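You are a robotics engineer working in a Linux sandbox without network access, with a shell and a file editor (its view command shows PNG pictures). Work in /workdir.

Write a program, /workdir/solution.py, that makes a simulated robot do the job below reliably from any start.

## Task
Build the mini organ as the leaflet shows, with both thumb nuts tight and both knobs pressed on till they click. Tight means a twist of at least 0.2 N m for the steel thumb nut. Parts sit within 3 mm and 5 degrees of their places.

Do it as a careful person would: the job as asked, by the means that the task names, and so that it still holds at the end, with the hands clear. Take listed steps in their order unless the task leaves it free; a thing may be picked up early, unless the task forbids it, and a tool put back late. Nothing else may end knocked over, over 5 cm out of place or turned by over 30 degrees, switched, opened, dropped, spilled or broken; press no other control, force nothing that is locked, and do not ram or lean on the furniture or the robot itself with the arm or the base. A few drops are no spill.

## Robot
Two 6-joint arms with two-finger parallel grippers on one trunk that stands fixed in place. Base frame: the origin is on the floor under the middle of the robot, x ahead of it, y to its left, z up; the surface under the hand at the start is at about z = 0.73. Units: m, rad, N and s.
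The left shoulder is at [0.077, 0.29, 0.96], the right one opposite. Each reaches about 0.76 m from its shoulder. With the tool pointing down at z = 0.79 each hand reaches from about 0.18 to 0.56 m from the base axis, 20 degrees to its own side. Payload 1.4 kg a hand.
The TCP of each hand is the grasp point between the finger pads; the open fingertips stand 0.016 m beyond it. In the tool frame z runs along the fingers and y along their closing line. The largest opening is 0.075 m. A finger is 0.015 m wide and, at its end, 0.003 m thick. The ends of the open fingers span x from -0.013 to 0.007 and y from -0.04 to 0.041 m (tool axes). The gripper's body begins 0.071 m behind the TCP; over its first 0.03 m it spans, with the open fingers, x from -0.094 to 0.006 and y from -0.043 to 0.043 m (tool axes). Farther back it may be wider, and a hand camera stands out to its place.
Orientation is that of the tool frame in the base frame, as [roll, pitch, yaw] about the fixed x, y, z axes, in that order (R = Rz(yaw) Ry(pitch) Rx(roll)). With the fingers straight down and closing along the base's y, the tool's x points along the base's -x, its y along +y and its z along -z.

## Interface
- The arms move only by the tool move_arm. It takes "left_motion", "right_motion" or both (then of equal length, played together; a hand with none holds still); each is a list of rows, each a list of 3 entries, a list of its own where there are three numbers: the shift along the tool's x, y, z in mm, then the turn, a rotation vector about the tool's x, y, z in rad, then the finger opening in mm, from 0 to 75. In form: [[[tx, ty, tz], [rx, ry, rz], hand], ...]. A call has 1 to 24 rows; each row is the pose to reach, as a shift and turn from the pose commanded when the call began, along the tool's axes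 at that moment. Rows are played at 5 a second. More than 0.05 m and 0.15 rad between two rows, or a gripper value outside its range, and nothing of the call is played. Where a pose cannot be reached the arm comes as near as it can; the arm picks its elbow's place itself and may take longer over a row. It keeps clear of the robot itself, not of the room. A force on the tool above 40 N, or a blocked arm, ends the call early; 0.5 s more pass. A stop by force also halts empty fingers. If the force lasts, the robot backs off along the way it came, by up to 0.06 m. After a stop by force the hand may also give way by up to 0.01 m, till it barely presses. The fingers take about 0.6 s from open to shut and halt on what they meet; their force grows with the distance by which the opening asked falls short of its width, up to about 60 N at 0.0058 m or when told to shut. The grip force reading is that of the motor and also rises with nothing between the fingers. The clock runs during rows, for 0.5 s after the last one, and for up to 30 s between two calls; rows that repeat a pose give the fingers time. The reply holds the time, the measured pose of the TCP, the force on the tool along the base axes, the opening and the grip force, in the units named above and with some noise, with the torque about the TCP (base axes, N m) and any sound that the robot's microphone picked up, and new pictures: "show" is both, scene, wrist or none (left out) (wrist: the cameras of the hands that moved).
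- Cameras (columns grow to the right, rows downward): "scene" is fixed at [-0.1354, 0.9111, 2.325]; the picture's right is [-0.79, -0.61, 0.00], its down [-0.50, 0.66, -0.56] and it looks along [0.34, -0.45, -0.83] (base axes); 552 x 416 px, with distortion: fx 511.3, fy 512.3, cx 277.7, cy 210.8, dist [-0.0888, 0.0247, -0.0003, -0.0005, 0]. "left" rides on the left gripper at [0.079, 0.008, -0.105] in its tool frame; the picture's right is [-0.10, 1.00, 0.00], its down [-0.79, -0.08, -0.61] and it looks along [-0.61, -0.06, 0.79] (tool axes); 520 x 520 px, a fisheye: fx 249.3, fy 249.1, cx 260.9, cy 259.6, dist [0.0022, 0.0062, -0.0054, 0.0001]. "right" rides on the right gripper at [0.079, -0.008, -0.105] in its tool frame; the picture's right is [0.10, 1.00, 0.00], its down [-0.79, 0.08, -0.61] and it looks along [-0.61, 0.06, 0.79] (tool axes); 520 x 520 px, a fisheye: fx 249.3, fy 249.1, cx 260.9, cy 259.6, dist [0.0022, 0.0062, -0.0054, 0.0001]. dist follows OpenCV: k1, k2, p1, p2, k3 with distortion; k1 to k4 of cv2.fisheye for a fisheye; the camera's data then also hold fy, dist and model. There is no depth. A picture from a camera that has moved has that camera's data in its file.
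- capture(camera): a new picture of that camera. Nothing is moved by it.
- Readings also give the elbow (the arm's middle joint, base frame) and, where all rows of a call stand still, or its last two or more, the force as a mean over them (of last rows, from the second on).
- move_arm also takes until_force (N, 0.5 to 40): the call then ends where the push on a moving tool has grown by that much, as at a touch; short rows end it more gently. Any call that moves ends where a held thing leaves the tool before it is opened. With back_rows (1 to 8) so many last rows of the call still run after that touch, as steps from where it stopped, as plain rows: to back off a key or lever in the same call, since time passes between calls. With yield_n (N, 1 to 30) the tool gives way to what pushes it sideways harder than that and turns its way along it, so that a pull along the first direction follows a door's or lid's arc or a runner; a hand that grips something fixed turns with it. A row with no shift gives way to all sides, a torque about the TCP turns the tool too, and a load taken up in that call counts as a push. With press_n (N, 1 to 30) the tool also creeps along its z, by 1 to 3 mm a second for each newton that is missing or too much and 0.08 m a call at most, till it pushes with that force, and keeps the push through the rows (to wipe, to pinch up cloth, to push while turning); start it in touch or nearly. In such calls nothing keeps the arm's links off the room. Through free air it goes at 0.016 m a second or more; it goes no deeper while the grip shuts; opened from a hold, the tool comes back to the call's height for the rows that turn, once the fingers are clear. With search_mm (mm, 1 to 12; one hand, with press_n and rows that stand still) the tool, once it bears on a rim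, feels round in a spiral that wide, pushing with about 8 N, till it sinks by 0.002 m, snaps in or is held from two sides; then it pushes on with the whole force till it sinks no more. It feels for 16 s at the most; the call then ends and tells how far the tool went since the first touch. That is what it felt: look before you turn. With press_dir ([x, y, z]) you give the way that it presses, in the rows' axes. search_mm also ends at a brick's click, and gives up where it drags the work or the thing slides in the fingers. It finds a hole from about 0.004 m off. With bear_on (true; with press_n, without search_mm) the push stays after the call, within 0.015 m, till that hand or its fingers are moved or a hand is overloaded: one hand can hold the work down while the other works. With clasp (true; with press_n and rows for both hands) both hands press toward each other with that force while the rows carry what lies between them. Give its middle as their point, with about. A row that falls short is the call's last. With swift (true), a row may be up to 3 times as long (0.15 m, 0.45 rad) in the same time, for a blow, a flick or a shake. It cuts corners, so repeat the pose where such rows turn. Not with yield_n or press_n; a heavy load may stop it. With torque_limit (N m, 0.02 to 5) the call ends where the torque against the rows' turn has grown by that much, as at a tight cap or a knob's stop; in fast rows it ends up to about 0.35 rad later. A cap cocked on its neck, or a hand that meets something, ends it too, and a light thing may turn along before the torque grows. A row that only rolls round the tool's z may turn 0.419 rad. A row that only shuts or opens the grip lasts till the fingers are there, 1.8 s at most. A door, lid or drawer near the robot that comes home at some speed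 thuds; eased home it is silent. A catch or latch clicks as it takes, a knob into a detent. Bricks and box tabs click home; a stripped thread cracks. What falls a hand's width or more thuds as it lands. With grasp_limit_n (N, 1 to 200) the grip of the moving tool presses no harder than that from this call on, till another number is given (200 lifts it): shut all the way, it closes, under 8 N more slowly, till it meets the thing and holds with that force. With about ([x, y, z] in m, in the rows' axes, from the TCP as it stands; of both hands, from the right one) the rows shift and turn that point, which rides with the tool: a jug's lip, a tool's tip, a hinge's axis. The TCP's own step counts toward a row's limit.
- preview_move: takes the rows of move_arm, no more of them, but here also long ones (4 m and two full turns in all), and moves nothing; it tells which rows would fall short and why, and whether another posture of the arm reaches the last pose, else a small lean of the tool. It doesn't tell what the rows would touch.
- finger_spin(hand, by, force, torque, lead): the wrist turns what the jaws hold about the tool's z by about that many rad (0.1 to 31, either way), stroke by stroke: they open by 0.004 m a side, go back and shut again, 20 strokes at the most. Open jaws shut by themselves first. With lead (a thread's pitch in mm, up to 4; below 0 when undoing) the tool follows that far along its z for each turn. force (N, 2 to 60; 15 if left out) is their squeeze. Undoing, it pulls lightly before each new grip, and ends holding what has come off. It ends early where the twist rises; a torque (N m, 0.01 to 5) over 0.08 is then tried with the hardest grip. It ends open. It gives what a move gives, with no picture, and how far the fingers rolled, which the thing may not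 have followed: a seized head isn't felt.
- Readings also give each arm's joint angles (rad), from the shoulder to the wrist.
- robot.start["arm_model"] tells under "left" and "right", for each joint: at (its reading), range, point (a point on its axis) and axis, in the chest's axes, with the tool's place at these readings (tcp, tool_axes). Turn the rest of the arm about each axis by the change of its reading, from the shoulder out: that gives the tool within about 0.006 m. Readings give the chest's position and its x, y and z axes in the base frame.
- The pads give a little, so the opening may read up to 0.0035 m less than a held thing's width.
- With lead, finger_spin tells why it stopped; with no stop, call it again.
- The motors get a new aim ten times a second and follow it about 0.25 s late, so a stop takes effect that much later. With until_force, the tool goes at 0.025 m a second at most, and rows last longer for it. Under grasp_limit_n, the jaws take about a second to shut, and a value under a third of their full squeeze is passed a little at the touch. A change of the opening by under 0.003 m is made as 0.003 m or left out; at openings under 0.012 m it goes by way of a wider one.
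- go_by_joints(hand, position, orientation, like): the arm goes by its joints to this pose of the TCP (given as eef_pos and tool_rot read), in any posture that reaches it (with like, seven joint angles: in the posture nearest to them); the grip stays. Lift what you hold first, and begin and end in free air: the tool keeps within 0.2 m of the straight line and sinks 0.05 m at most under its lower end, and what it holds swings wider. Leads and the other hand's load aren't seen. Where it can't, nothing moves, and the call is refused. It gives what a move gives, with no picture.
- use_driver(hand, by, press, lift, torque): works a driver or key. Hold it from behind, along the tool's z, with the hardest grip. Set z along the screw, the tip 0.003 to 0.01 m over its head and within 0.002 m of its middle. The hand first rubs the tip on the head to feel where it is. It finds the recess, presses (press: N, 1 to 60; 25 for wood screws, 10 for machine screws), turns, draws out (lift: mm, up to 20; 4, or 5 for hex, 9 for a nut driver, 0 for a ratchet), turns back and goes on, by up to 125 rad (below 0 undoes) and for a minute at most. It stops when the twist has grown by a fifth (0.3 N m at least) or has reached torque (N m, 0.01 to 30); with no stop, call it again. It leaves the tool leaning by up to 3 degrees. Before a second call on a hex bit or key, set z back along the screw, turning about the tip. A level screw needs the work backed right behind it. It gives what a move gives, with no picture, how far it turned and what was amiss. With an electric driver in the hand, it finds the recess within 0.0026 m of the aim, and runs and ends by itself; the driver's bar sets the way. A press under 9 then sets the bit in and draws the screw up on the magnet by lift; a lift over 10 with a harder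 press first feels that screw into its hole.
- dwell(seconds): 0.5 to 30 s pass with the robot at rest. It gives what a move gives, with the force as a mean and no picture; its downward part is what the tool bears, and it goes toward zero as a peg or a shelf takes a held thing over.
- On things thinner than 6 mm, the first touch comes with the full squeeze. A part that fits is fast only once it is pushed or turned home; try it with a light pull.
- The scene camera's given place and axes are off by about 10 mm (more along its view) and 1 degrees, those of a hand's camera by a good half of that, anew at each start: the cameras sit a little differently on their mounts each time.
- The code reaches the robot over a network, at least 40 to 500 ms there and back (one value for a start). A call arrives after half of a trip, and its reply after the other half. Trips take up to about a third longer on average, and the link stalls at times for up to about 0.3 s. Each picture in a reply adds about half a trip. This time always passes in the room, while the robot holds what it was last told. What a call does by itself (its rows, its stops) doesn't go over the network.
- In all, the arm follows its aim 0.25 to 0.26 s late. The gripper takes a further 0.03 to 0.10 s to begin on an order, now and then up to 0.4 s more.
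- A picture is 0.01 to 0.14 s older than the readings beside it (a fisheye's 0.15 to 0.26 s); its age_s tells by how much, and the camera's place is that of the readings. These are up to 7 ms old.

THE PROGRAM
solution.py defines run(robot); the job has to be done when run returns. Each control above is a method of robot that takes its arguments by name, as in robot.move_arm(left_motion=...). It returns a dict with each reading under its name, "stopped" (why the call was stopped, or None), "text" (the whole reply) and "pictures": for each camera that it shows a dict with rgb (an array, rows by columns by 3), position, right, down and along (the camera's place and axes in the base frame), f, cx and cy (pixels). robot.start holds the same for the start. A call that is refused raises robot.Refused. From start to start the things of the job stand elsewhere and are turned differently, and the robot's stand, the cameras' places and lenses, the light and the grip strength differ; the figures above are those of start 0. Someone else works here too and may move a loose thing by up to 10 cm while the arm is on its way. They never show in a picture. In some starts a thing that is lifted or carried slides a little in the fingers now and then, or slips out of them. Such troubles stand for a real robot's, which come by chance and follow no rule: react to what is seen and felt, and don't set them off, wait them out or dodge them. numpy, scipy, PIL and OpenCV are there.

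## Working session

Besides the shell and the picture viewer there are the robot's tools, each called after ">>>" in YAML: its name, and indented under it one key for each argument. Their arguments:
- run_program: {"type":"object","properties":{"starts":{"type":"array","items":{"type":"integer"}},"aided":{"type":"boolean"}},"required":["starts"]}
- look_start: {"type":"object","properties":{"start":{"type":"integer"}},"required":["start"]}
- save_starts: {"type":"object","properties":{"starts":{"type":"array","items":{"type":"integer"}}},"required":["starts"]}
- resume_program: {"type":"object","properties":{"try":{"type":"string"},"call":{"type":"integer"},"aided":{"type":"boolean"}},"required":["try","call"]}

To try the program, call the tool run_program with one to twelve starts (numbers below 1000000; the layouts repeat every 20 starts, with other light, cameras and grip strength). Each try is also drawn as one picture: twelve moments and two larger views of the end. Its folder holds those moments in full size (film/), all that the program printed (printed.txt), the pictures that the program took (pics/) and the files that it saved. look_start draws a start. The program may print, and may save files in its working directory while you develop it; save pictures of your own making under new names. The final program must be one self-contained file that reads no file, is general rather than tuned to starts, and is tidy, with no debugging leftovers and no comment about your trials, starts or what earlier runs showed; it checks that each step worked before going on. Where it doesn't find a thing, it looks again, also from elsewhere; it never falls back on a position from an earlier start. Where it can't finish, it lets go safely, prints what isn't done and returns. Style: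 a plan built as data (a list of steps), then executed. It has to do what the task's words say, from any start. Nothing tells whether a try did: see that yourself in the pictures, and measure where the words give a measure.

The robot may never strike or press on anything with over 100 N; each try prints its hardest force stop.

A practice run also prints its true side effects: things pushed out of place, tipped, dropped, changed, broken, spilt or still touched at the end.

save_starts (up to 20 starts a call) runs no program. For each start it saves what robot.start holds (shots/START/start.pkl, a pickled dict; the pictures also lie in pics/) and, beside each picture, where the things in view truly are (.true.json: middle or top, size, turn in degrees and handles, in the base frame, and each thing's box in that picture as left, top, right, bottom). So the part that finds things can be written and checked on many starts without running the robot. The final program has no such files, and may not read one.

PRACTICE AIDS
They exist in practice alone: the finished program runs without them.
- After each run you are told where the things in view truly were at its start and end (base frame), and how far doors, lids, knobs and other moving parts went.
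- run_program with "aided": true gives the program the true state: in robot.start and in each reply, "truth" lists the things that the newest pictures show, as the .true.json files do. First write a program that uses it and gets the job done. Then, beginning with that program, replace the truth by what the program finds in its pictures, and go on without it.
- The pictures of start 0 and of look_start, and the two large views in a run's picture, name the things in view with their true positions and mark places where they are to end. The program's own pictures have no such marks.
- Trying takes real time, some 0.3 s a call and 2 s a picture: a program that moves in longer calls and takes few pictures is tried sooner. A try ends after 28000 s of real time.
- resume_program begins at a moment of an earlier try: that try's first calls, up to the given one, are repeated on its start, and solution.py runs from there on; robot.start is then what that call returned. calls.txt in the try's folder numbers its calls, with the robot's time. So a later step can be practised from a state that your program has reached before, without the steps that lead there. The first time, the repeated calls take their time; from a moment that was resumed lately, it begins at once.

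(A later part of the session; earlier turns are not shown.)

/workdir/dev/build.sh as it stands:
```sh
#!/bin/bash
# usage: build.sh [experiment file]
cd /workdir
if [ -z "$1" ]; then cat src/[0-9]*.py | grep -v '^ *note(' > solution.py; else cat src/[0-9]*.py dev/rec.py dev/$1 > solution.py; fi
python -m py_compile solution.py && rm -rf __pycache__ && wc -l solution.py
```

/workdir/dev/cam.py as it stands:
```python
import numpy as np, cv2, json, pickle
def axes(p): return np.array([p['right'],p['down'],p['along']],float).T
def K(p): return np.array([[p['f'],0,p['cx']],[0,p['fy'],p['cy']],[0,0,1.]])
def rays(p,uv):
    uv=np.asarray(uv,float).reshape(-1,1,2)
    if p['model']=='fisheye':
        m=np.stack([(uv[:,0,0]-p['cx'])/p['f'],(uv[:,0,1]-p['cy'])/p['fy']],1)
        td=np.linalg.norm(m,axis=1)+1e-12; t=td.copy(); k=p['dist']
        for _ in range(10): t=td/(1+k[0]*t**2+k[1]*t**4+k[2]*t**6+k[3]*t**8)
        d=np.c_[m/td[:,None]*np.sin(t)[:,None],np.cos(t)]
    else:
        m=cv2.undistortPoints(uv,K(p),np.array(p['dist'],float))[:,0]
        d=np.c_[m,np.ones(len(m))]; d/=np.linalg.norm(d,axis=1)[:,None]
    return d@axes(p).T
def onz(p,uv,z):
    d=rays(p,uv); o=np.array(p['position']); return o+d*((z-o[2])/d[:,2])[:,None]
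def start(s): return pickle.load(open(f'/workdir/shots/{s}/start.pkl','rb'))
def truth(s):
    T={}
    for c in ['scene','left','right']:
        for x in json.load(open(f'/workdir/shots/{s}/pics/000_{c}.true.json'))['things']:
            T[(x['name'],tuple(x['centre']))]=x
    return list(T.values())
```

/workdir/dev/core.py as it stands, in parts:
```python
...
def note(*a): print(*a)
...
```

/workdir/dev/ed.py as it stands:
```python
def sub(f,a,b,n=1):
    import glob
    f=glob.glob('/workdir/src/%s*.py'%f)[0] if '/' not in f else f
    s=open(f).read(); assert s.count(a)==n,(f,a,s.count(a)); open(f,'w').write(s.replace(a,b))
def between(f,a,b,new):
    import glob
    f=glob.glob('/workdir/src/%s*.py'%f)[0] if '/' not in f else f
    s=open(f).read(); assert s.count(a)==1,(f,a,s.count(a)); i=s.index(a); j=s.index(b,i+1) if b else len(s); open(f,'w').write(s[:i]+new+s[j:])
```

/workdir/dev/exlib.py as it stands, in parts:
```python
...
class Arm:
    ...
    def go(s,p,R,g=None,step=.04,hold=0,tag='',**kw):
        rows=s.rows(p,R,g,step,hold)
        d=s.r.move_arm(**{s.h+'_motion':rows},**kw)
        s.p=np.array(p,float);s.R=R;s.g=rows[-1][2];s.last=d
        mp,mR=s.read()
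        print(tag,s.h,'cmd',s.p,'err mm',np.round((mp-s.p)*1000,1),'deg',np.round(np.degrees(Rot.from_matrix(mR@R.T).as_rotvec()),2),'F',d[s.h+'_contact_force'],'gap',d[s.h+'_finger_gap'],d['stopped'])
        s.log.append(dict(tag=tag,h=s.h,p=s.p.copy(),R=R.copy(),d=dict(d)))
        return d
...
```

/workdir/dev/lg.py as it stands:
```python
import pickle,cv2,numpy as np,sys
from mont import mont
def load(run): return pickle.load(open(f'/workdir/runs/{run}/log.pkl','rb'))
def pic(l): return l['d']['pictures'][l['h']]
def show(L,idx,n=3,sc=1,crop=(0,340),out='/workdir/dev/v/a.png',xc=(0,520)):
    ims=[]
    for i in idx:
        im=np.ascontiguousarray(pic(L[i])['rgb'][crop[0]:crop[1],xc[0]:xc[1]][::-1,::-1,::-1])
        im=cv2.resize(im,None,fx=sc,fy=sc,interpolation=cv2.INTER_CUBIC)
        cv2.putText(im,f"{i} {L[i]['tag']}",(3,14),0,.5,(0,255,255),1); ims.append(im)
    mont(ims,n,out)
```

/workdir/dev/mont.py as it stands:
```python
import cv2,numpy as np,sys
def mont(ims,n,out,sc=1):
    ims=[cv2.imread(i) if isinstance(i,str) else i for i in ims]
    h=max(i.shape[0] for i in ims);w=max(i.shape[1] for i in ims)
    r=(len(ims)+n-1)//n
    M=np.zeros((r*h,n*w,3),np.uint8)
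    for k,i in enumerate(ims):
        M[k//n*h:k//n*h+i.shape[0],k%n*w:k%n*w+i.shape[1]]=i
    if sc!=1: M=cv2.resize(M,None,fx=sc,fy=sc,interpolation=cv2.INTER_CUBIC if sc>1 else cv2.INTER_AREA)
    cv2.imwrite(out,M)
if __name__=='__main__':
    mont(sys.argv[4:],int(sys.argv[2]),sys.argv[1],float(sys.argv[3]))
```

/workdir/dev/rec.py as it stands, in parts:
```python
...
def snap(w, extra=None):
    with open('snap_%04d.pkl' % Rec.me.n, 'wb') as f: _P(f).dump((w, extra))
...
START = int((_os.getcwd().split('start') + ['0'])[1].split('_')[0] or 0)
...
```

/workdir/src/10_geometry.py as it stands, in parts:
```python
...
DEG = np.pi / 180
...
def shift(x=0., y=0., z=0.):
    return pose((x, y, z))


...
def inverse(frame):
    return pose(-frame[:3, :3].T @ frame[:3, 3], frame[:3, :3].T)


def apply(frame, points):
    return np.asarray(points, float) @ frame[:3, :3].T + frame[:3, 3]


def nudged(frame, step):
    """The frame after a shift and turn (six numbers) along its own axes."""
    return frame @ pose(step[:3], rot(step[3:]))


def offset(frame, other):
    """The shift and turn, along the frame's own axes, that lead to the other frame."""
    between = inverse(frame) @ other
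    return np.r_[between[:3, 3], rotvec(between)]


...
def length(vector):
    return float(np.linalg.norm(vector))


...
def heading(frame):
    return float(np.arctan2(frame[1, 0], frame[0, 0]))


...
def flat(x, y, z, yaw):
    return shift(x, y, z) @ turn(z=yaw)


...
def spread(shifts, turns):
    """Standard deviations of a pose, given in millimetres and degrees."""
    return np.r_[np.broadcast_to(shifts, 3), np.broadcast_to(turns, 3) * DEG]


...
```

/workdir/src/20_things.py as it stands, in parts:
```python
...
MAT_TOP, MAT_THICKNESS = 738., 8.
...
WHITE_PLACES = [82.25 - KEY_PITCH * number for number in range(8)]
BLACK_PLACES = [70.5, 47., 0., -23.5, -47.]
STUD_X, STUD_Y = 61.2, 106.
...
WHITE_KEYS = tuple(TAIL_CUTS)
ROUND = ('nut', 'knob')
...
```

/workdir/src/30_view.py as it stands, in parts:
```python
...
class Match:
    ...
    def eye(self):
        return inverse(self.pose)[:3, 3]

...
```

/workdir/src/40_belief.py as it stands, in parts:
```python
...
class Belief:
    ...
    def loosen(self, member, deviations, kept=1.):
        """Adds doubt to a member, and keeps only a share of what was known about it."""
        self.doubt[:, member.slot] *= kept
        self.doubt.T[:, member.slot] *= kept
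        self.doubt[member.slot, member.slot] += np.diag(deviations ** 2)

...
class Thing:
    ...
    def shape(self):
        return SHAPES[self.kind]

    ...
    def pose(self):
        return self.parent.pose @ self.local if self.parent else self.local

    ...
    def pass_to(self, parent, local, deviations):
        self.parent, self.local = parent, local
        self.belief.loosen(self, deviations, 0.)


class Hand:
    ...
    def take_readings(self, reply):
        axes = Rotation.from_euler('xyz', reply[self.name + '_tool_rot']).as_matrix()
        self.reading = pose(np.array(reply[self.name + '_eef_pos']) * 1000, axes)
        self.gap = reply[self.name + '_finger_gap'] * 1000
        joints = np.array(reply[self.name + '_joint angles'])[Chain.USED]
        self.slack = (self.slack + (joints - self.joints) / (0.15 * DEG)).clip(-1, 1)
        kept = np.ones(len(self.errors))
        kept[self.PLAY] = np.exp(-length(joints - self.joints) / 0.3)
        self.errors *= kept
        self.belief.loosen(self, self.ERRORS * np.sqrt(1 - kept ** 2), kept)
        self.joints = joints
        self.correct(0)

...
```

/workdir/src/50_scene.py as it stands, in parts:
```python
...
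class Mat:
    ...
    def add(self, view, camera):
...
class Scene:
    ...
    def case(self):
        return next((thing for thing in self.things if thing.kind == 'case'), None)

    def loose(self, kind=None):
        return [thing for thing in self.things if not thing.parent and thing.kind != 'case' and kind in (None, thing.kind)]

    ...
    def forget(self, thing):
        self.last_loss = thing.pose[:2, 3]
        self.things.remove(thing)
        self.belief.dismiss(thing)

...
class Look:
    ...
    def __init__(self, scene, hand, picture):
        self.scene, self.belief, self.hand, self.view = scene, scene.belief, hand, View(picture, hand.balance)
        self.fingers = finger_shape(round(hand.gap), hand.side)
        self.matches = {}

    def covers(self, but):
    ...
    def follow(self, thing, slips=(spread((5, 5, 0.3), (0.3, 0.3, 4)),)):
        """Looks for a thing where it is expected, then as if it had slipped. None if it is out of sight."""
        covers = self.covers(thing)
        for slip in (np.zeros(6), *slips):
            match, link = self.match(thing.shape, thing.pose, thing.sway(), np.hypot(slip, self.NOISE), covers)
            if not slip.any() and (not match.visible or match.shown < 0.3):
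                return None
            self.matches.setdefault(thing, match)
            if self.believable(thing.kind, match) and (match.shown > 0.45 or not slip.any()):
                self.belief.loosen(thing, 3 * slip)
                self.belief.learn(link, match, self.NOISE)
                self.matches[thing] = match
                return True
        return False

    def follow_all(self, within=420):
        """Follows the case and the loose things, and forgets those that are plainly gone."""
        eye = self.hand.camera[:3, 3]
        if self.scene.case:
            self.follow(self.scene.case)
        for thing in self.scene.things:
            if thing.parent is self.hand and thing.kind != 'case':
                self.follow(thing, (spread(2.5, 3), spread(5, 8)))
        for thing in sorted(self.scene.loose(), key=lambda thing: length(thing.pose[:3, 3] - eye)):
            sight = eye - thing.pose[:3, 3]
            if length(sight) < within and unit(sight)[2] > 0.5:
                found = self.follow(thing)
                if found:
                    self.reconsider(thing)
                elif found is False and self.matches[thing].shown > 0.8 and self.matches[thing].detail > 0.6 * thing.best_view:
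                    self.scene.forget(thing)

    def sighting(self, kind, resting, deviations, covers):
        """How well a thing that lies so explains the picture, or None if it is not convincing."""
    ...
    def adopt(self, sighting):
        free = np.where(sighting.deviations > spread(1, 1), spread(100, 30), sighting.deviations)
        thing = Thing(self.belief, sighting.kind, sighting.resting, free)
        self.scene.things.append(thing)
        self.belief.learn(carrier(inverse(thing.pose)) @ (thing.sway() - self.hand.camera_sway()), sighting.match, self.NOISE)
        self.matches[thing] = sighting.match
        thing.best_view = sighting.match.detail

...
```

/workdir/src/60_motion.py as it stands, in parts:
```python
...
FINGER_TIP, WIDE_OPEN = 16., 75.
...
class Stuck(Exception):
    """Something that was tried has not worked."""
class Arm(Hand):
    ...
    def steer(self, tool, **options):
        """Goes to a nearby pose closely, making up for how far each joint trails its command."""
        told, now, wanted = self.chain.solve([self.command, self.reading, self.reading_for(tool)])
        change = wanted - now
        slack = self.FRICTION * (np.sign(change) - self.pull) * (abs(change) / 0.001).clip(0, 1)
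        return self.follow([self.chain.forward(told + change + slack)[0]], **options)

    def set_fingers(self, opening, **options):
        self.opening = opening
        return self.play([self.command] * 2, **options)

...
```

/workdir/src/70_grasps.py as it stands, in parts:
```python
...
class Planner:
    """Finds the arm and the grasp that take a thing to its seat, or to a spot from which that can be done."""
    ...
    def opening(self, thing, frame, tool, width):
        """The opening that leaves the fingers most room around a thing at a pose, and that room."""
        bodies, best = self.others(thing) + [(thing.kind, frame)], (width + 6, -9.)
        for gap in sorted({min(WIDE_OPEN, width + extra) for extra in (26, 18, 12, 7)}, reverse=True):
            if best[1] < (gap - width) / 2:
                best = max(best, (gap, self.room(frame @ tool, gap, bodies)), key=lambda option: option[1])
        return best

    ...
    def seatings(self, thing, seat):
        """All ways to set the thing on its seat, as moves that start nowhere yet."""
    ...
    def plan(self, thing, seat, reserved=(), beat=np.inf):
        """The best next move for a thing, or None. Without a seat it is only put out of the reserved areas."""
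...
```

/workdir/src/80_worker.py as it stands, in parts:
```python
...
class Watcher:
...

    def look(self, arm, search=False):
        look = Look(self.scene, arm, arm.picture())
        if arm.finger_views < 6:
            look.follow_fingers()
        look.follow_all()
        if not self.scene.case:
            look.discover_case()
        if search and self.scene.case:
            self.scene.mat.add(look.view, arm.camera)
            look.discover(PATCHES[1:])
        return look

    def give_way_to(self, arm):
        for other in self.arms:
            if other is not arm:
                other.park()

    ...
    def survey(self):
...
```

View /workdir/start0/pics/000_scene.png

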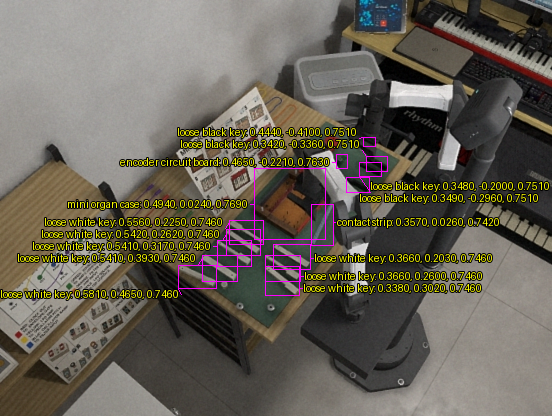

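```bash
cd /workdir/dev; cat > p1.py <<'EOF'
from core import *
cv2.setNumThreads(1)
STEPS=[('board',shift(72,0,15)),('strip',shift(-29,0,12))]+[(k,shift(-14.1,WHITE_PLACES[n],20)) for k,ns in (('C/F key',(0,3)),('D/G/A key',(1,4,5)),('E/B key',(2,6)),('high C key',(7,))) for n in ns]+[('black key',shift(9.3,y,20)) for y in BLACK_PLACES]+[('cover',shift(61.2,0,42.8))]+[('nut',shift(61.2,s*106,54.8)) for s in(1,-1)]+[('knob',shift(72,s*35,56)) for s in (1,-1)]
def desc(m):
    t=m.grasp.tool;tips=apply(t,(0,0,16))
    return '%s%s(%.1f p%d x%d y%d)'%(m.arm.name[0],'>' if m.place is not None else '',m.cost,np.arcsin(t[2,0])/DEG*-1,tips[0],tips[1])
def job(a):
    s,drag=a
    w=pickle.load(open('w/%d.pkl'%s,'rb'));sc=w.scene;p=Planner(sc,w.arms);out='%d case %s: '%(s,sc.case.pose[:2,3].round());t0=time.time()
    if drag: sc.case.local=shift(-min(drag,max(0,sc.case.pose[0,3]-345)))@sc.case.local
    for kind,seat in STEPS:
        out+=' | '+kind[:3]
        for n in range(4):
            best=None
            for t in sc.loose(kind): best=p.plan(t,seat,beat=best.cost if best else np.inf) or best
            if not best: out+=' NONE(%d,%d)'%(len(sc.loose(kind)),len(p.seatings(sc.loose(kind)[0],seat)) if sc.loose(kind) else 0);break
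            out+=' '+desc(best)
            if best.place is None: best.thing.parent=sc.case;best.thing.local=best.seat;break
            best.thing.local=best.place
    return out+' %.0fs'%(time.time()-t0)
if __name__=='__main__':
    import multiprocessing as mp
    for o in mp.Pool(2).imap(job,[(int(s),float(sys.argv[1])) for s in sys.argv[2:]]): print(o,flush=True)
EOF
python p1.py 0 1 0 2 11
```

```text
1 case [391.  70.]:  | boa r(1.5 p29 x0 y0) | str r(2.0 p9 x0 y0) | C/F l(1.3 p0 x22 y2) | C/F NONE(1,54) | D/G l(0.2 p0 x22 y0) | D/G l(0.2 p0 x22 y0) | D/G l>(2.5 p9 x22 y0) l(0.2 p0 x22 y0) | E/B l(0.2 p0 x22 y-2) | E/B l(0.7 p20 x22 y-2) | hig l>(3.4 p0 x22 y0) l(1.4 p9 x22 y0) | bla l(0.7 p-9 x0 y0) | bla r>(2.5 p-9 x0 y0) l(0.2 p0 x0 y0) | bla r>(2.4 p0 x0 y0) l(0.2 p0 x0 y0) | bla r>(2.6 p-9 x0 y0) l(0.2 p0 x0 y0) | bla r>(3.5 p-9 x33 y0) l(0.2 p0 x0 y0) | cov r(1.6 p29 x0 y0) | nut l(0.0 p0 x0 y0) | nut l(4.3 p-19 x0 y0) | kno r>(2.3 p0 x0 y0) l(0.0 p0 x0 y0) | kno l(5.3 p-19 x0 y0) 19s
0 case [493.  25.]:  | boa r>(3.4 p0 x0 y0) r>(3.4 p0 x0 y0) r>(3.4 p0 x0 y0) r>(3.4 p0 x0 y0) | str l(0.3 p9 x0 y0) | C/F l(1.4 p9 x22 y2) | C/F l(0.7 p20 x22 y2) | D/G l(0.3 p9 x22 y0) | D/G l(0.7 p20 x22 y0) | D/G l>(2.9 p9 x22 y0) r(0.7 p20 x22 y0) | E/B l(1.9 p9 x22 y-2) | E/B l(1.1 p29 x22 y-2) | hig l>(4.2 p9 x22 y0) r(2.0 p9 x22 y0) | bla l(0.7 p20 x0 y0) | bla r(1.5 p40 x0 y0) | bla r(1.1 p29 x0 y0) | bla r(0.9 p20 x0 y0) | bla r(0.7 p20 x0 y0) | cov r>(4.3 p0 x0 y0) l(2.5 p40 x0 y0) | nut l(0.8 p0 x0 y0) | nut l>(4.2 p0 x0 y0) r(2.6 p20 x0 y0) | kno l(3.5 p-19 x0 y0) | kno r(3.7 p29 x0 y0) 10s
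2 case [538.  17.]:  | boa r>(5.4 p0 x0 y0) r>(5.3 p9 x0 y0) r>(5.3 p9 x0 y0) r>(5.3 p9 x0 y0) | str l(1.1 p29 x0 y0) | C/F l(1.8 p20 x22 y2) | C/F l(1.1 p29 x22 y2) | D/G l(0.8 p20 x22 y0) | D/G l(1.2 p29 x22 y0) | D/G l(1.5 p40 x22 y0) | E/B NONE(2,0) | E/B l(1.5 p40 x22 y-2) | hig NONE(1,0) | bla l(1.8 p29 x0 y0) | bla r(1.9 p40 x0 y0) | bla r(1.5 p40 x0 y0) | bla r(1.2 p29 x0 y0) | bla r(1.1 p29 x0 y0) | cov NONE(1,0) | nut l(3.6 p29 x0 y0) | nut l>(4.8 p0 x0 y0) r(3.6 p29 x0 y0) | kno l(4.8 p40 x0 y0) | kno r(4.8 p40 x0 y0) 7s
11 case [386. 126.]:  | boa l(1.1 p20 x0 y0) | str l(2.5 p0 x0 y-50) | C/F l(1.3 p0 x22 y2) | C/F l(0.2 p0 x22 y2) | D/G l(0.2 p0 x22 y0) | D/G l(0.2 p0 x22 y0) | D/G l(0.2 p0 x22 y0) | E/B l(1.3 p0 x22 y-2) | E/B l(0.3 p9 x22 y-2) | hig l(1.3 p0 x22 y0) | bla l(0.7 p-9 x0 y0) | bla r>(2.5 p0 x0 y0) l(0.2 p0 x0 y0) | bla r>(2.5 p-9 x0 y0) l(0.2 p0 x0 y0) | bla r>(2.7 p-19 x0 y0) l(0.2 p0 x0 y0) | bla r>(2.8 p-9 x0 y0) l(0.2 p0 x0 y0) | cov r(2.1 p40 x0 y0) | nut l(0.0 p0 x0 y0) | nut NONE(1,192) | kno l(1.1 p0 x0 y0) | kno l(5.0 p-19 x0 y0) 20s
```

```bash
cd /workdir; cat > src/85_handling.py <<'EOF'
# ---------------------------------------------------------------- handling things

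class Handler(Watcher):
    """Takes things up and puts them down."""

    GRIPS = {'strip': 15, 'board': 35, 'case': 60, 'cover': 60, 'nut': 60, 'knob': 60}

    def __init__(self, robot):
        super().__init__(robot)
        self.planner = Planner(self.scene, self.arms)

    def pick(self, move):
        """Takes a thing up; False if it is not where it was thought to be."""
        arm, thing, width = move.arm, move.thing, move.grasp.width
        planned = thing.pose
        self.give_way_to(arm)
        arm.opening = WIDE_OPEN
        top = apply(planned, thing.shape.corners)[:, 2].max() - apply(planned @ move.taken, (0, 0, FINGER_TIP))[2]
        for height, way in ((HOVER, arm.travel), (min(top, 20) + 6, arm.steer)):
            way(shift(z=height) @ thing.pose @ move.taken, show='wrist')
            look = self.look(arm)
            note('pick', thing.kind, arm.name, height, 'moved', offset(planned, thing.pose) / spread(1, 1), 'miss', arm.miss(shift(z=height) @ thing.pose @ move.taken))
            if thing not in look.found or (abs(offset(planned, thing.pose)) > spread(10, 12)).any() and thing.kind not in ROUND:
                return False
            arm.opening = self.planner.opening(thing, thing.pose, move.taken, width)[0]
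        arm.close_in(shift(z=height - 3) @ thing.pose @ move.taken, 1.5, 4)
        arm.close_in(thing.pose @ move.taken, 1, 1)
        error = offset(np.eye(4), shift(z=-FINGER_TIP) @ inverse(arm.pose) @ thing.pose @ move.taken @ shift(z=FINGER_TIP))
        arm.set_fingers(0, grasp_limit_n=self.GRIPS.get(thing.kind, 40))
        note('shut', error / spread(1, 1), 'gap %.1f of %.1f' % (arm.gap, width), arm.reply[arm.name + '_grip_force'])
        if not -5 < arm.gap - width < 2.5 or abs(error[2]) > 4:
            self.withdraw(arm, width + 10)
            return False
        kept = nudged(shift(z=FINGER_TIP), error * (1, 0, 1, 0, 1, 0)) @ shift(z=-FINGER_TIP)
        thing.pass_to(arm, kept @ inverse(move.grasp.tool), spread(1, 1))
        return True

    @staticmethod
    def withdraw(arm, opening, **options):
        arm.set_fingers(min(opening, WIDE_OPEN))
        arm.steer(shift(z=45) @ arm.pose, **options)

    def carry(self, move, way, frame, **options):
        """Moves the held thing to a pose in one of the arm's ways, and looks at it there."""
        arm, thing = move.arm, move.thing
        way(frame @ inverse(thing.local), show='wrist', **options)
        if arm.gap < move.grasp.width - 5:
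            self.scene.forget(thing)
            raise Stuck(f'the {thing.kind} has slipped out of the fingers')
        look = self.look(arm)
        note('carry', thing.kind, thing in look.found, self.scene.case in look.found, 'in hand', offset(inverse(move.grasp.tool), thing.local) / spread(1, 1),
        note(    *(['at', offset(self.scene.case.pose @ move.seat, thing.pose) / spread(1, 1)] if move.seat is not None else []))
        return look

    def put(self, move):
        arm, thing, place = move.arm, move.thing, move.place @ move.grasp.rest
        self.carry(move, arm.travel, shift(z=35) @ place)
        arm.close_in(shift(z=-0.5) @ place @ inverse(thing.local), 4, 1.5, tries=2)
        thing.pass_to(None, flat(*thing.pose[:2, 3], MAT_TOP, heading(thing.pose)), spread((2, 2, 0.3), (0.3, 0.3, 2)))
        self.withdraw(arm, self.planner.opening(thing, place, move.grasp.tool, move.grasp.width)[0])


class Builder(Handler):
    """Fits the parts into the case."""

    # How far over its seat a part first meets the pins that guide it, and where these enter it.
    ENTRIES = {'board': (8, [(0, 66, 0), (0, -66, 0)]), 'strip': (4, [(0, 85, 0), (0, -85, 0)]),
               **dict.fromkeys(WHITE_KEYS, (21, [(58.1, 0, 0), (-51.9, 0, 0)])), 'black key': (21, [(34.7, 0, 0), (-46, 0, 0)]),
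               'cover': (22.5, [(0, STUD_Y, 0), (0, -STUD_Y, 0)]), 'nut': (10, [(0, 0, 0)]), 'knob': (10, [(0, 0, 0)])}

    def fetch(self, kind, seat):
        """Takes up a thing of a kind so that it can be seated, and tells how."""
        for _ in range(8):
            move = None
            for thing in self.scene.loose(kind):
                move = self.planner.plan(thing, seat, beat=move.cost if move else np.inf) or move
            if not move:
                raise Stuck(f'no {kind} can be reached')
            note('plan', kind, move.arm.name, 'cost %.1f' % move.cost, 'tips', apply(move.grasp.tool, (0, 0, 16)), 'pitch %.0f' % (-np.arcsin(move.grasp.tool[2, 0]) / DEG), move.place is not None and move.place[:2, 3])
            if self.pick(move):
                if move.place is None:
                    return move
                self.put(move)
        raise Stuck(f'the {kind} could not be taken up')

    def over_seat(self, move, height):
        return self.scene.case.pose @ shift(z=height) @ move.seat

    def misfit(self, move):
        """Where the thing's holes are, from their places on the seat."""
        holes = self.ENTRIES[move.thing.kind][1]
        return apply(inverse(self.over_seat(move, 0)) @ move.thing.pose, holes) - holes

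    def line_up(self, move):
        entry = self.ENTRIES[move.thing.kind][0]
        self.carry(move, move.arm.travel, self.over_seat(move, entry + 30))
        self.carry(move, move.arm.steer, self.over_seat(move, entry + 10))
        for height in (4, 3, 2.5, 2, 2):
            self.carry(move, move.arm.steer, self.over_seat(move, entry + height))
            if abs(self.misfit(move)[:, :2]).max() < 0.6:
                break

    def lower(self, move):
        entry = self.ENTRIES[move.thing.kind][0]
        drop = self.planner.drop(move.thing, move.seat, move.grasp)
        for height in [entry - 7, entry - 15][:2 * (entry > 15)] + [drop - 1]:
            self.carry(move, move.arm.steer, self.over_seat(move, height))
            note('misfit', height, self.misfit(move).ravel(), move.arm.reply[move.arm.name + '_contact_force'])
            if self.misfit(move)[:, 2].max() > max(height, 0) + 3.5:
                return False
        return True

    def insert(self, kind, seat):
        move = self.fetch(kind, seat)
        arm, thing = move.arm, move.thing
        for _ in range(3):
            self.line_up(move)
            if self.lower(move):
                break
        thing.pass_to(self.scene.case, move.seat, spread(1, 1))
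        arm.set_fingers(move.grasp.width + 4)
        arm.steer(shift(z=20) @ arm.pose)
        arm.opening = WIDE_OPEN
        arm.steer(shift(z=25) @ arm.pose, show='wrist')
        look = self.look(arm, also=[thing])
        note('SEATED', kind, thing in look.found, self.misfit(move).ravel(), offset(move.seat, thing.local) / spread(1, 1))


EOF
cd dev; python - <<'EOF'
from ed import *
sub('85',"""        note('carry', thing.kind, thing in look.found, self.scene.case in look.found, 'in hand', offset(inverse(move.grasp.tool), thing.local) / spread(1, 1),
        note(    *(""","""        note('carry', thing.kind, thing in look.found, self.scene.case in look.found, 'in hand', offset(inverse(move.grasp.tool), thing.local) / spread(1, 1), *(""")
sub('60','''    def set_fingers(self''','''    def miss(self, tool):
        """Where the fingertips are, from where a pose of the tool would have them."""
        return apply(self.pose - tool, (0, 0, FINGER_TIP))

    def close_in(self, tool, aside, along, tries=3):
        """Steers till the fingertips are so near their goal, sideways and in height."""
        for _ in range(tries):
            if length(self.miss(tool)[:2]) > aside or abs(self.miss(tool)[2]) > along:
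                self.steer(tool)
                note('  steer', self.miss(tool), offset(tool, self.pose)[3:] / DEG)

    def set_fingers(self''')
sub('50','''        self.matches = {}
''','''        self.matches, self.found = {}, set()
''')
sub('50','''                self.matches[thing] = match
                return True''','''                self.matches[thing] = match
                self.found.add(thing)
                return True''')
sub('50','''        if self.scene.case:
            self.follow(self.scene.case)
        for thing in self.scene.things:
            if thing.parent is self.hand and thing.kind != 'case':
                self.follow(thing, (spread(2.5, 3), spread(5, 8)))''','''        if self.scene.case:
            self.follow(self.scene.case)
        for thing in self.scene.things:
            if thing.parent is self.hand and thing.kind != 'case':
                self.belief.loosen(thing, spread(0.5, 0.5))
                self.follow(thing, (spread(2.5, 3), spread(5, 8)))''')
sub('50','''                self.scene.forget(thing)
                self.adopt(sighting)''','''                self.scene.forget(thing)
                self.found.discard(thing)
                self.adopt(sighting)''')
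sub('40','np.exp(-length(joints - self.joints) / 0.3)','np.exp(-length(joints - self.joints) / 0.3 - 0.05)')
sub('80','def look(self, arm, search=False):','def look(self, arm, search=False, also=()):')
sub('80','''        look.follow_all()
''','''        look.follow_all()
        for thing in also:
            look.follow(thing, (spread(3, 3),))
''')
EOF
cat > x2.py <<'EOF'
KEYS=[(k,shift(-14.1,WHITE_PLACES[n],20)) for k,ns in (('C/F key',(0,3)),('D/G/A key',(1,4,5)),('E/B key',(2,6)),('high C key',(7,))) for n in ns]+[('black key',shift(9.3,y,20)) for y in BLACK_PLACES]
def experiment(r):
    w = Builder(r); w.survey(); snap(w)
    steps={1:[('board',shift(72,0,15)),('strip',shift(-29,0,12)),('cover',shift(61.2,0,42.8))],11:[('board',shift(72,0,15)),('strip',shift(-29,0,12))]+KEYS[:3],0:[('strip',shift(-29,0,12))]+KEYS[:3]+KEYS[8:9],
           14:[('board',shift(72,0,15)),('cover',shift(61.2,0,42.8))]}[START%20]
    for k,s in steps:
        try: w.insert(k,s)
        except Stuck as e: note('STUCK',e)
        snap(w)
EOF
./build.sh x2.py
```

```text
1646 solution.py
```

>>> run_program:
  starts: [0,1,11,14]

```text
start 0: the program ran to its end; ended at 345 s after 132 calls; force stops 0; side effects: none; picture: runs/009_start0/film.png
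truly, at the start (base frame, m): mini organ case middle [0.494, 0.024, 0.769], turned -89.0 degrees; loose white key middle [0.542, 0.262, 0.746], turned -90.0 degrees; loose white key middle [0.366, 0.26, 0.746], turned -89.0 degrees; loose white key middle [0.581, 0.465, 0.746], turned -78.0 degrees; loose white key middle [0.366, 0.203, 0.746], turned -88.0 degrees; loose white key middle [0.541, 0.317, 0.746], turned -88.0 degrees; loose white key middle [0.556, 0.225, 0.746], turned 91.0 degrees; loose white key middle [0.338, 0.302, 0.746], turned -94.0 degrees; loose white key middle [0.541, 0.393, 0.746], turned 92.0 degrees; loose black key middle [0.35, -0.122, 0.751], turned -139.0 degrees; loose black key middle [0.348, -0.2, 0.751], turned -88.0 degrees; loose black key middle [0.342, -0.336, 0.751], turned -92.0 degrees; loose black key middle [0.349, -0.296, 0.751], turned -87.0 degrees; loose black key middle [0.444, -0.41, 0.751], turned -89.0 degrees; contact strip middle [0.357, 0.026, 0.742], turned -77.0 degrees; encoder circuit board middle [0.465, -0.221, 0.763], turned -89.0 degrees
truly, at the end (base frame, m): mini organ case middle [0.494, 0.024, 0.769], turned -89.0 degrees; loose white key middle [0.481, 0.036, 0.764], turned -89.0 degrees; loose white key middle [0.48, 0.082, 0.764], turned -90.0 degrees; loose white key middle [0.581, 0.465, 0.746], turned -78.0 degrees; loose white key middle [0.431, 0.126, 0.779], turned -82.0 degrees; loose white key middle [0.541, 0.317, 0.746], turned -88.0 degrees; loose white key middle [0.556, 0.225, 0.746], turned 91.0 degrees; loose white key middle [0.338, 0.302, 0.746], turned -94.0 degrees; loose white key middle [0.541, 0.393, 0.746], turned 92.0 degrees; loose black key middle [0.503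, 0.094, 0.769], turned -90.0 degrees; loose black key middle [0.348, -0.2, 0.751], turned -88.0 degrees; loose black key middle [0.342, -0.336, 0.751], turned -92.0 degrees; loose black key middle [0.349, -0.296, 0.751], turned -87.0 degrees; loose black key middle [0.444, -0.41, 0.751], turned -89.0 degrees; contact strip middle [0.465, 0.023, 0.752], turned -90.0 degrees; encoder circuit board middle [0.465, -0.221, 0.763], turned -89.0 degrees
calls 132 t 344.5 cpu 38

start 1: the program ran to its end; ended at 359 s after 137 calls; force stops 7, the hardest at 47 N; side effects: piano white3 is still touched; piano strip is still touched; picture: runs/009_start1/film.png
truly, at the start (base frame, m): mini organ case middle [0.393, 0.077, 0.769], turned -90.0 degrees; loose white key middle [0.443, 0.314, 0.746], turned -91.0 degrees; loose white key middle [0.267, 0.314, 0.746], turned -90.0 degrees; loose white key middle [0.515, 0.482, 0.746], turned -72.0 degrees; loose white key middle [0.206, 0.182, 0.746], turned 180.0 degrees; loose white key middle [0.542, 0.367, 0.745], turned 96.0 degrees; loose white key middle [0.443, 0.258, 0.746], turned -89.0 degrees; loose white key middle [0.267, 0.371, 0.746], turned -92.0 degrees; loose white key middle [0.399, 0.421, 0.746], turned 165.0 degrees; loose black key middle [0.27, -0.086, 0.751], turned -93.0 degrees; loose black key middle [0.243, -0.145, 0.751], turned -89.0 degrees; loose black key middle [0.243, -0.194, 0.751], turned -91.0 degrees; loose black key middle [0.28, -0.239, 0.751], turned 106.0 degrees; loose black key middle [0.217, -0.335, 0.751], turned -48.0 degrees; contact strip middle [0.238, 0.077, 0.742], turned -90.0 degrees; encoder circuit board middle [0.36, -0.168, 0.763],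 turned -90.0 degrees
truly, at the end (base frame, m): mini organ case middle [0.401, 0.183, 0.769], turned -54.0 degrees; loose white key middle [0.435, 0.356, 0.746], turned -92.0 degrees; loose white key middle [0.266, 0.314, 0.746], turned -90.0 degrees; loose white key middle [0.515, 0.482, 0.746], turned -72.0 degrees; loose white key middle [0.306, 0.425, 0.929], turned 108.0 degrees; loose white key middle [0.544, 0.363, 0.745], turned 81.0 degrees; loose white key middle [0.405, 0.338, 0.746], turned -86.0 degrees; loose white key middle [0.267, 0.37, 0.746], turned -92.0 degrees; loose white key middle [0.398, 0.439, 0.746], turned 162.0 degrees; loose black key middle [0.271, -0.087, 0.751], turned -93.0 degrees; loose black key middle [0.244, -0.146, 0.751], turned -89.0 degrees; loose black key middle [0.243, -0.194, 0.751], turned -91.0 degrees; loose black key middle [0.28, -0.24, 0.751], turned 106.0 degrees; contact strip middle [0.222, 0.379, 0.906], turned -162.0 degrees; encoder circuit board middle [0.191, 0.13, 0.763], turned 68.0 degrees; top cover middle [0.444, 0.062, 0.776], turned -91.0 degrees
calls 137 t 358.7 cpu 31

start 11: the program ran to its end; ended at 333 s after 115 calls; force stops 2, the hardest at 50 N; side effects: none; picture: runs/009_start11/film.png
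truly, at the start (base frame, m): mini organ case middle [0.385, 0.123, 0.769], turned -90.0 degrees; loose white key middle [0.435, 0.36, 0.746], turned -91.0 degrees; loose white key middle [0.259, 0.36, 0.746], turned -90.0 degrees; loose white key middle [0.435, 0.528, 0.746], turned -92.0 degrees; loose white key middle [0.259, 0.304, 0.746], turned -88.0 degrees; loose white key middle [0.435, 0.415, 0.746], turned -88.0 degrees; loose white key middle [0.435, 0.304, 0.746], turned -89.0 degrees; loose white key middle [0.259, 0.416, 0.746], turned -92.0 degrees; loose white key middle [0.435, 0.472, 0.746], turned -90.0 degrees; loose black key middle [0.222, 0.051, 0.751], turned 80.0 degrees; loose black key middle [0.236, -0.1, 0.751], turned -89.0 degrees; loose black key middle [0.236, -0.148, 0.751], turned -91.0 degrees; loose black key middle [0.227, -0.29, 0.751], turned -46.0 degrees; loose black key middle [0.32, -0.302, 0.751], turned -118.0 degrees; contact strip middle [0.219, 0.19, 0.742], turned -115.0 degrees; encoder circuit board middle [0.353, -0.122, 0.763], turned -90.0 degrees
truly, at the end (base frame, m): mini organ case middle [0.385, 0.123, 0.769], turned -90.0 degrees; loose white key middle [0.371, 0.134, 0.766], turned -91.0 degrees; loose white key middle [0.259, 0.36, 0.746], turned -90.0 degrees; loose white key middle [0.435, 0.528, 0.746], turned -92.0 degrees; loose white key middle [0.371, 0.204, 0.764], turned -90.0 degrees; loose white key middle [0.435, 0.415, 0.746], turned -88.0 degrees; loose white key middle [0.371, 0.181, 0.765], turned -90.0 degrees; loose white key middle [0.259, 0.416, 0.746], turned -92.0 degrees; loose white key middle [0.435, 0.472, 0.746], turned -90.0 degrees; loose black key middle [0.222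, 0.05, 0.751], turned 80.0 degrees; loose black key middle [0.236, -0.1, 0.751], turned -89.0 degrees; loose black key middle [0.236, -0.148, 0.751], turned -91.0 degrees; loose black key middle [0.227, -0.29, 0.751], turned -46.0 degrees; loose black key middle [0.32, -0.303, 0.751], turned -118.0 degrees; contact strip middle [0.357, 0.123, 0.754], turned 90.0 degrees; encoder circuit board middle [0.346, 0.121, 0.786], turned 174.0 degrees
calls 115 t 332.7 cpu 32

start 14: the program ran to its end; ended at 367 s after 122 calls; force stops 5, the hardest at 42 N; side effects: piano pcb is still touched; picture: runs/009_start14/film.png
truly, at the start (base frame, m): mini organ case middle [0.385, -0.027, 0.769], turned -90.0 degrees; loose white key middle [0.435, 0.21, 0.746], turned -91.0 degrees; loose white key middle [0.259, 0.21, 0.746], turned -90.0 degrees; loose white key middle [0.462, 0.421, 0.742], turned -87.0 degrees; loose white key middle [0.259, 0.154, 0.746], turned -88.0 degrees; loose white key middle [0.435, 0.265, 0.746], turned -88.0 degrees; loose white key middle [0.435, 0.154, 0.746], turned -89.0 degrees; loose white key middle [0.281, 0.289, 0.746], turned -64.0 degrees; loose white key middle [0.498, 0.335, 0.746], turned 89.0 degrees; loose black key middle [0.236, -0.202, 0.751], turned -92.0 degrees; loose black key middle [0.236, -0.25, 0.751], turned -89.0 degrees; loose black key middle [0.236, -0.298, 0.751], turned -91.0 degrees; loose black key middle [0.31, -0.428, 0.751], turned -11.0 degrees; loose black key middle [0.215, -0.425, 0.751], turned 38.0 degrees; contact strip middle [0.231, -0.089, 0.742], turned -110.0 degrees; encoder circuit board middle [0.353, -0.272, 0.763], turned -90.0 degrees
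truly, at the end (base frame, m): mini organ case middle [0.386, -0.027, 0.769], turned -90.0 degrees; loose white key middle [0.436, 0.21, 0.746], turned -91.0 degrees; loose white key middle [0.26, 0.21, 0.746], turned -90.0 degrees; loose white key middle [0.462, 0.422, 0.742], turned -86.0 degrees; loose white key middle [0.26, 0.154, 0.746], turned -88.0 degrees; loose white key middle [0.436, 0.265, 0.746], turned -88.0 degrees; loose white key middle [0.436, 0.154, 0.746], turned -89.0 degrees; loose white key middle [0.281, 0.289, 0.746], turned -64.0 degrees; loose white key middle [0.499, 0.335, 0.746], turned 89.0 degrees; loose black key middle [0.237, -0.203, 0.751], turned -92.0 degrees; loose black key middle [0.237, -0.25, 0.751], turned -89.0 degrees; loose black key middle [0.237, -0.298, 0.751], turned -91.0 degrees; loose black key middle [0.311, -0.428, 0.751], turned -10.0 degrees; loose black key middle [0.216, -0.425, 0.751], turned 38.0 degrees; contact strip middle [0.232, -0.089, 0.742], turned -110.0 degrees; encoder circuit board middle [0.45, -0.276, 0.775], turned 177.0 degrees
calls 122 t 366.9 cpu 33
```

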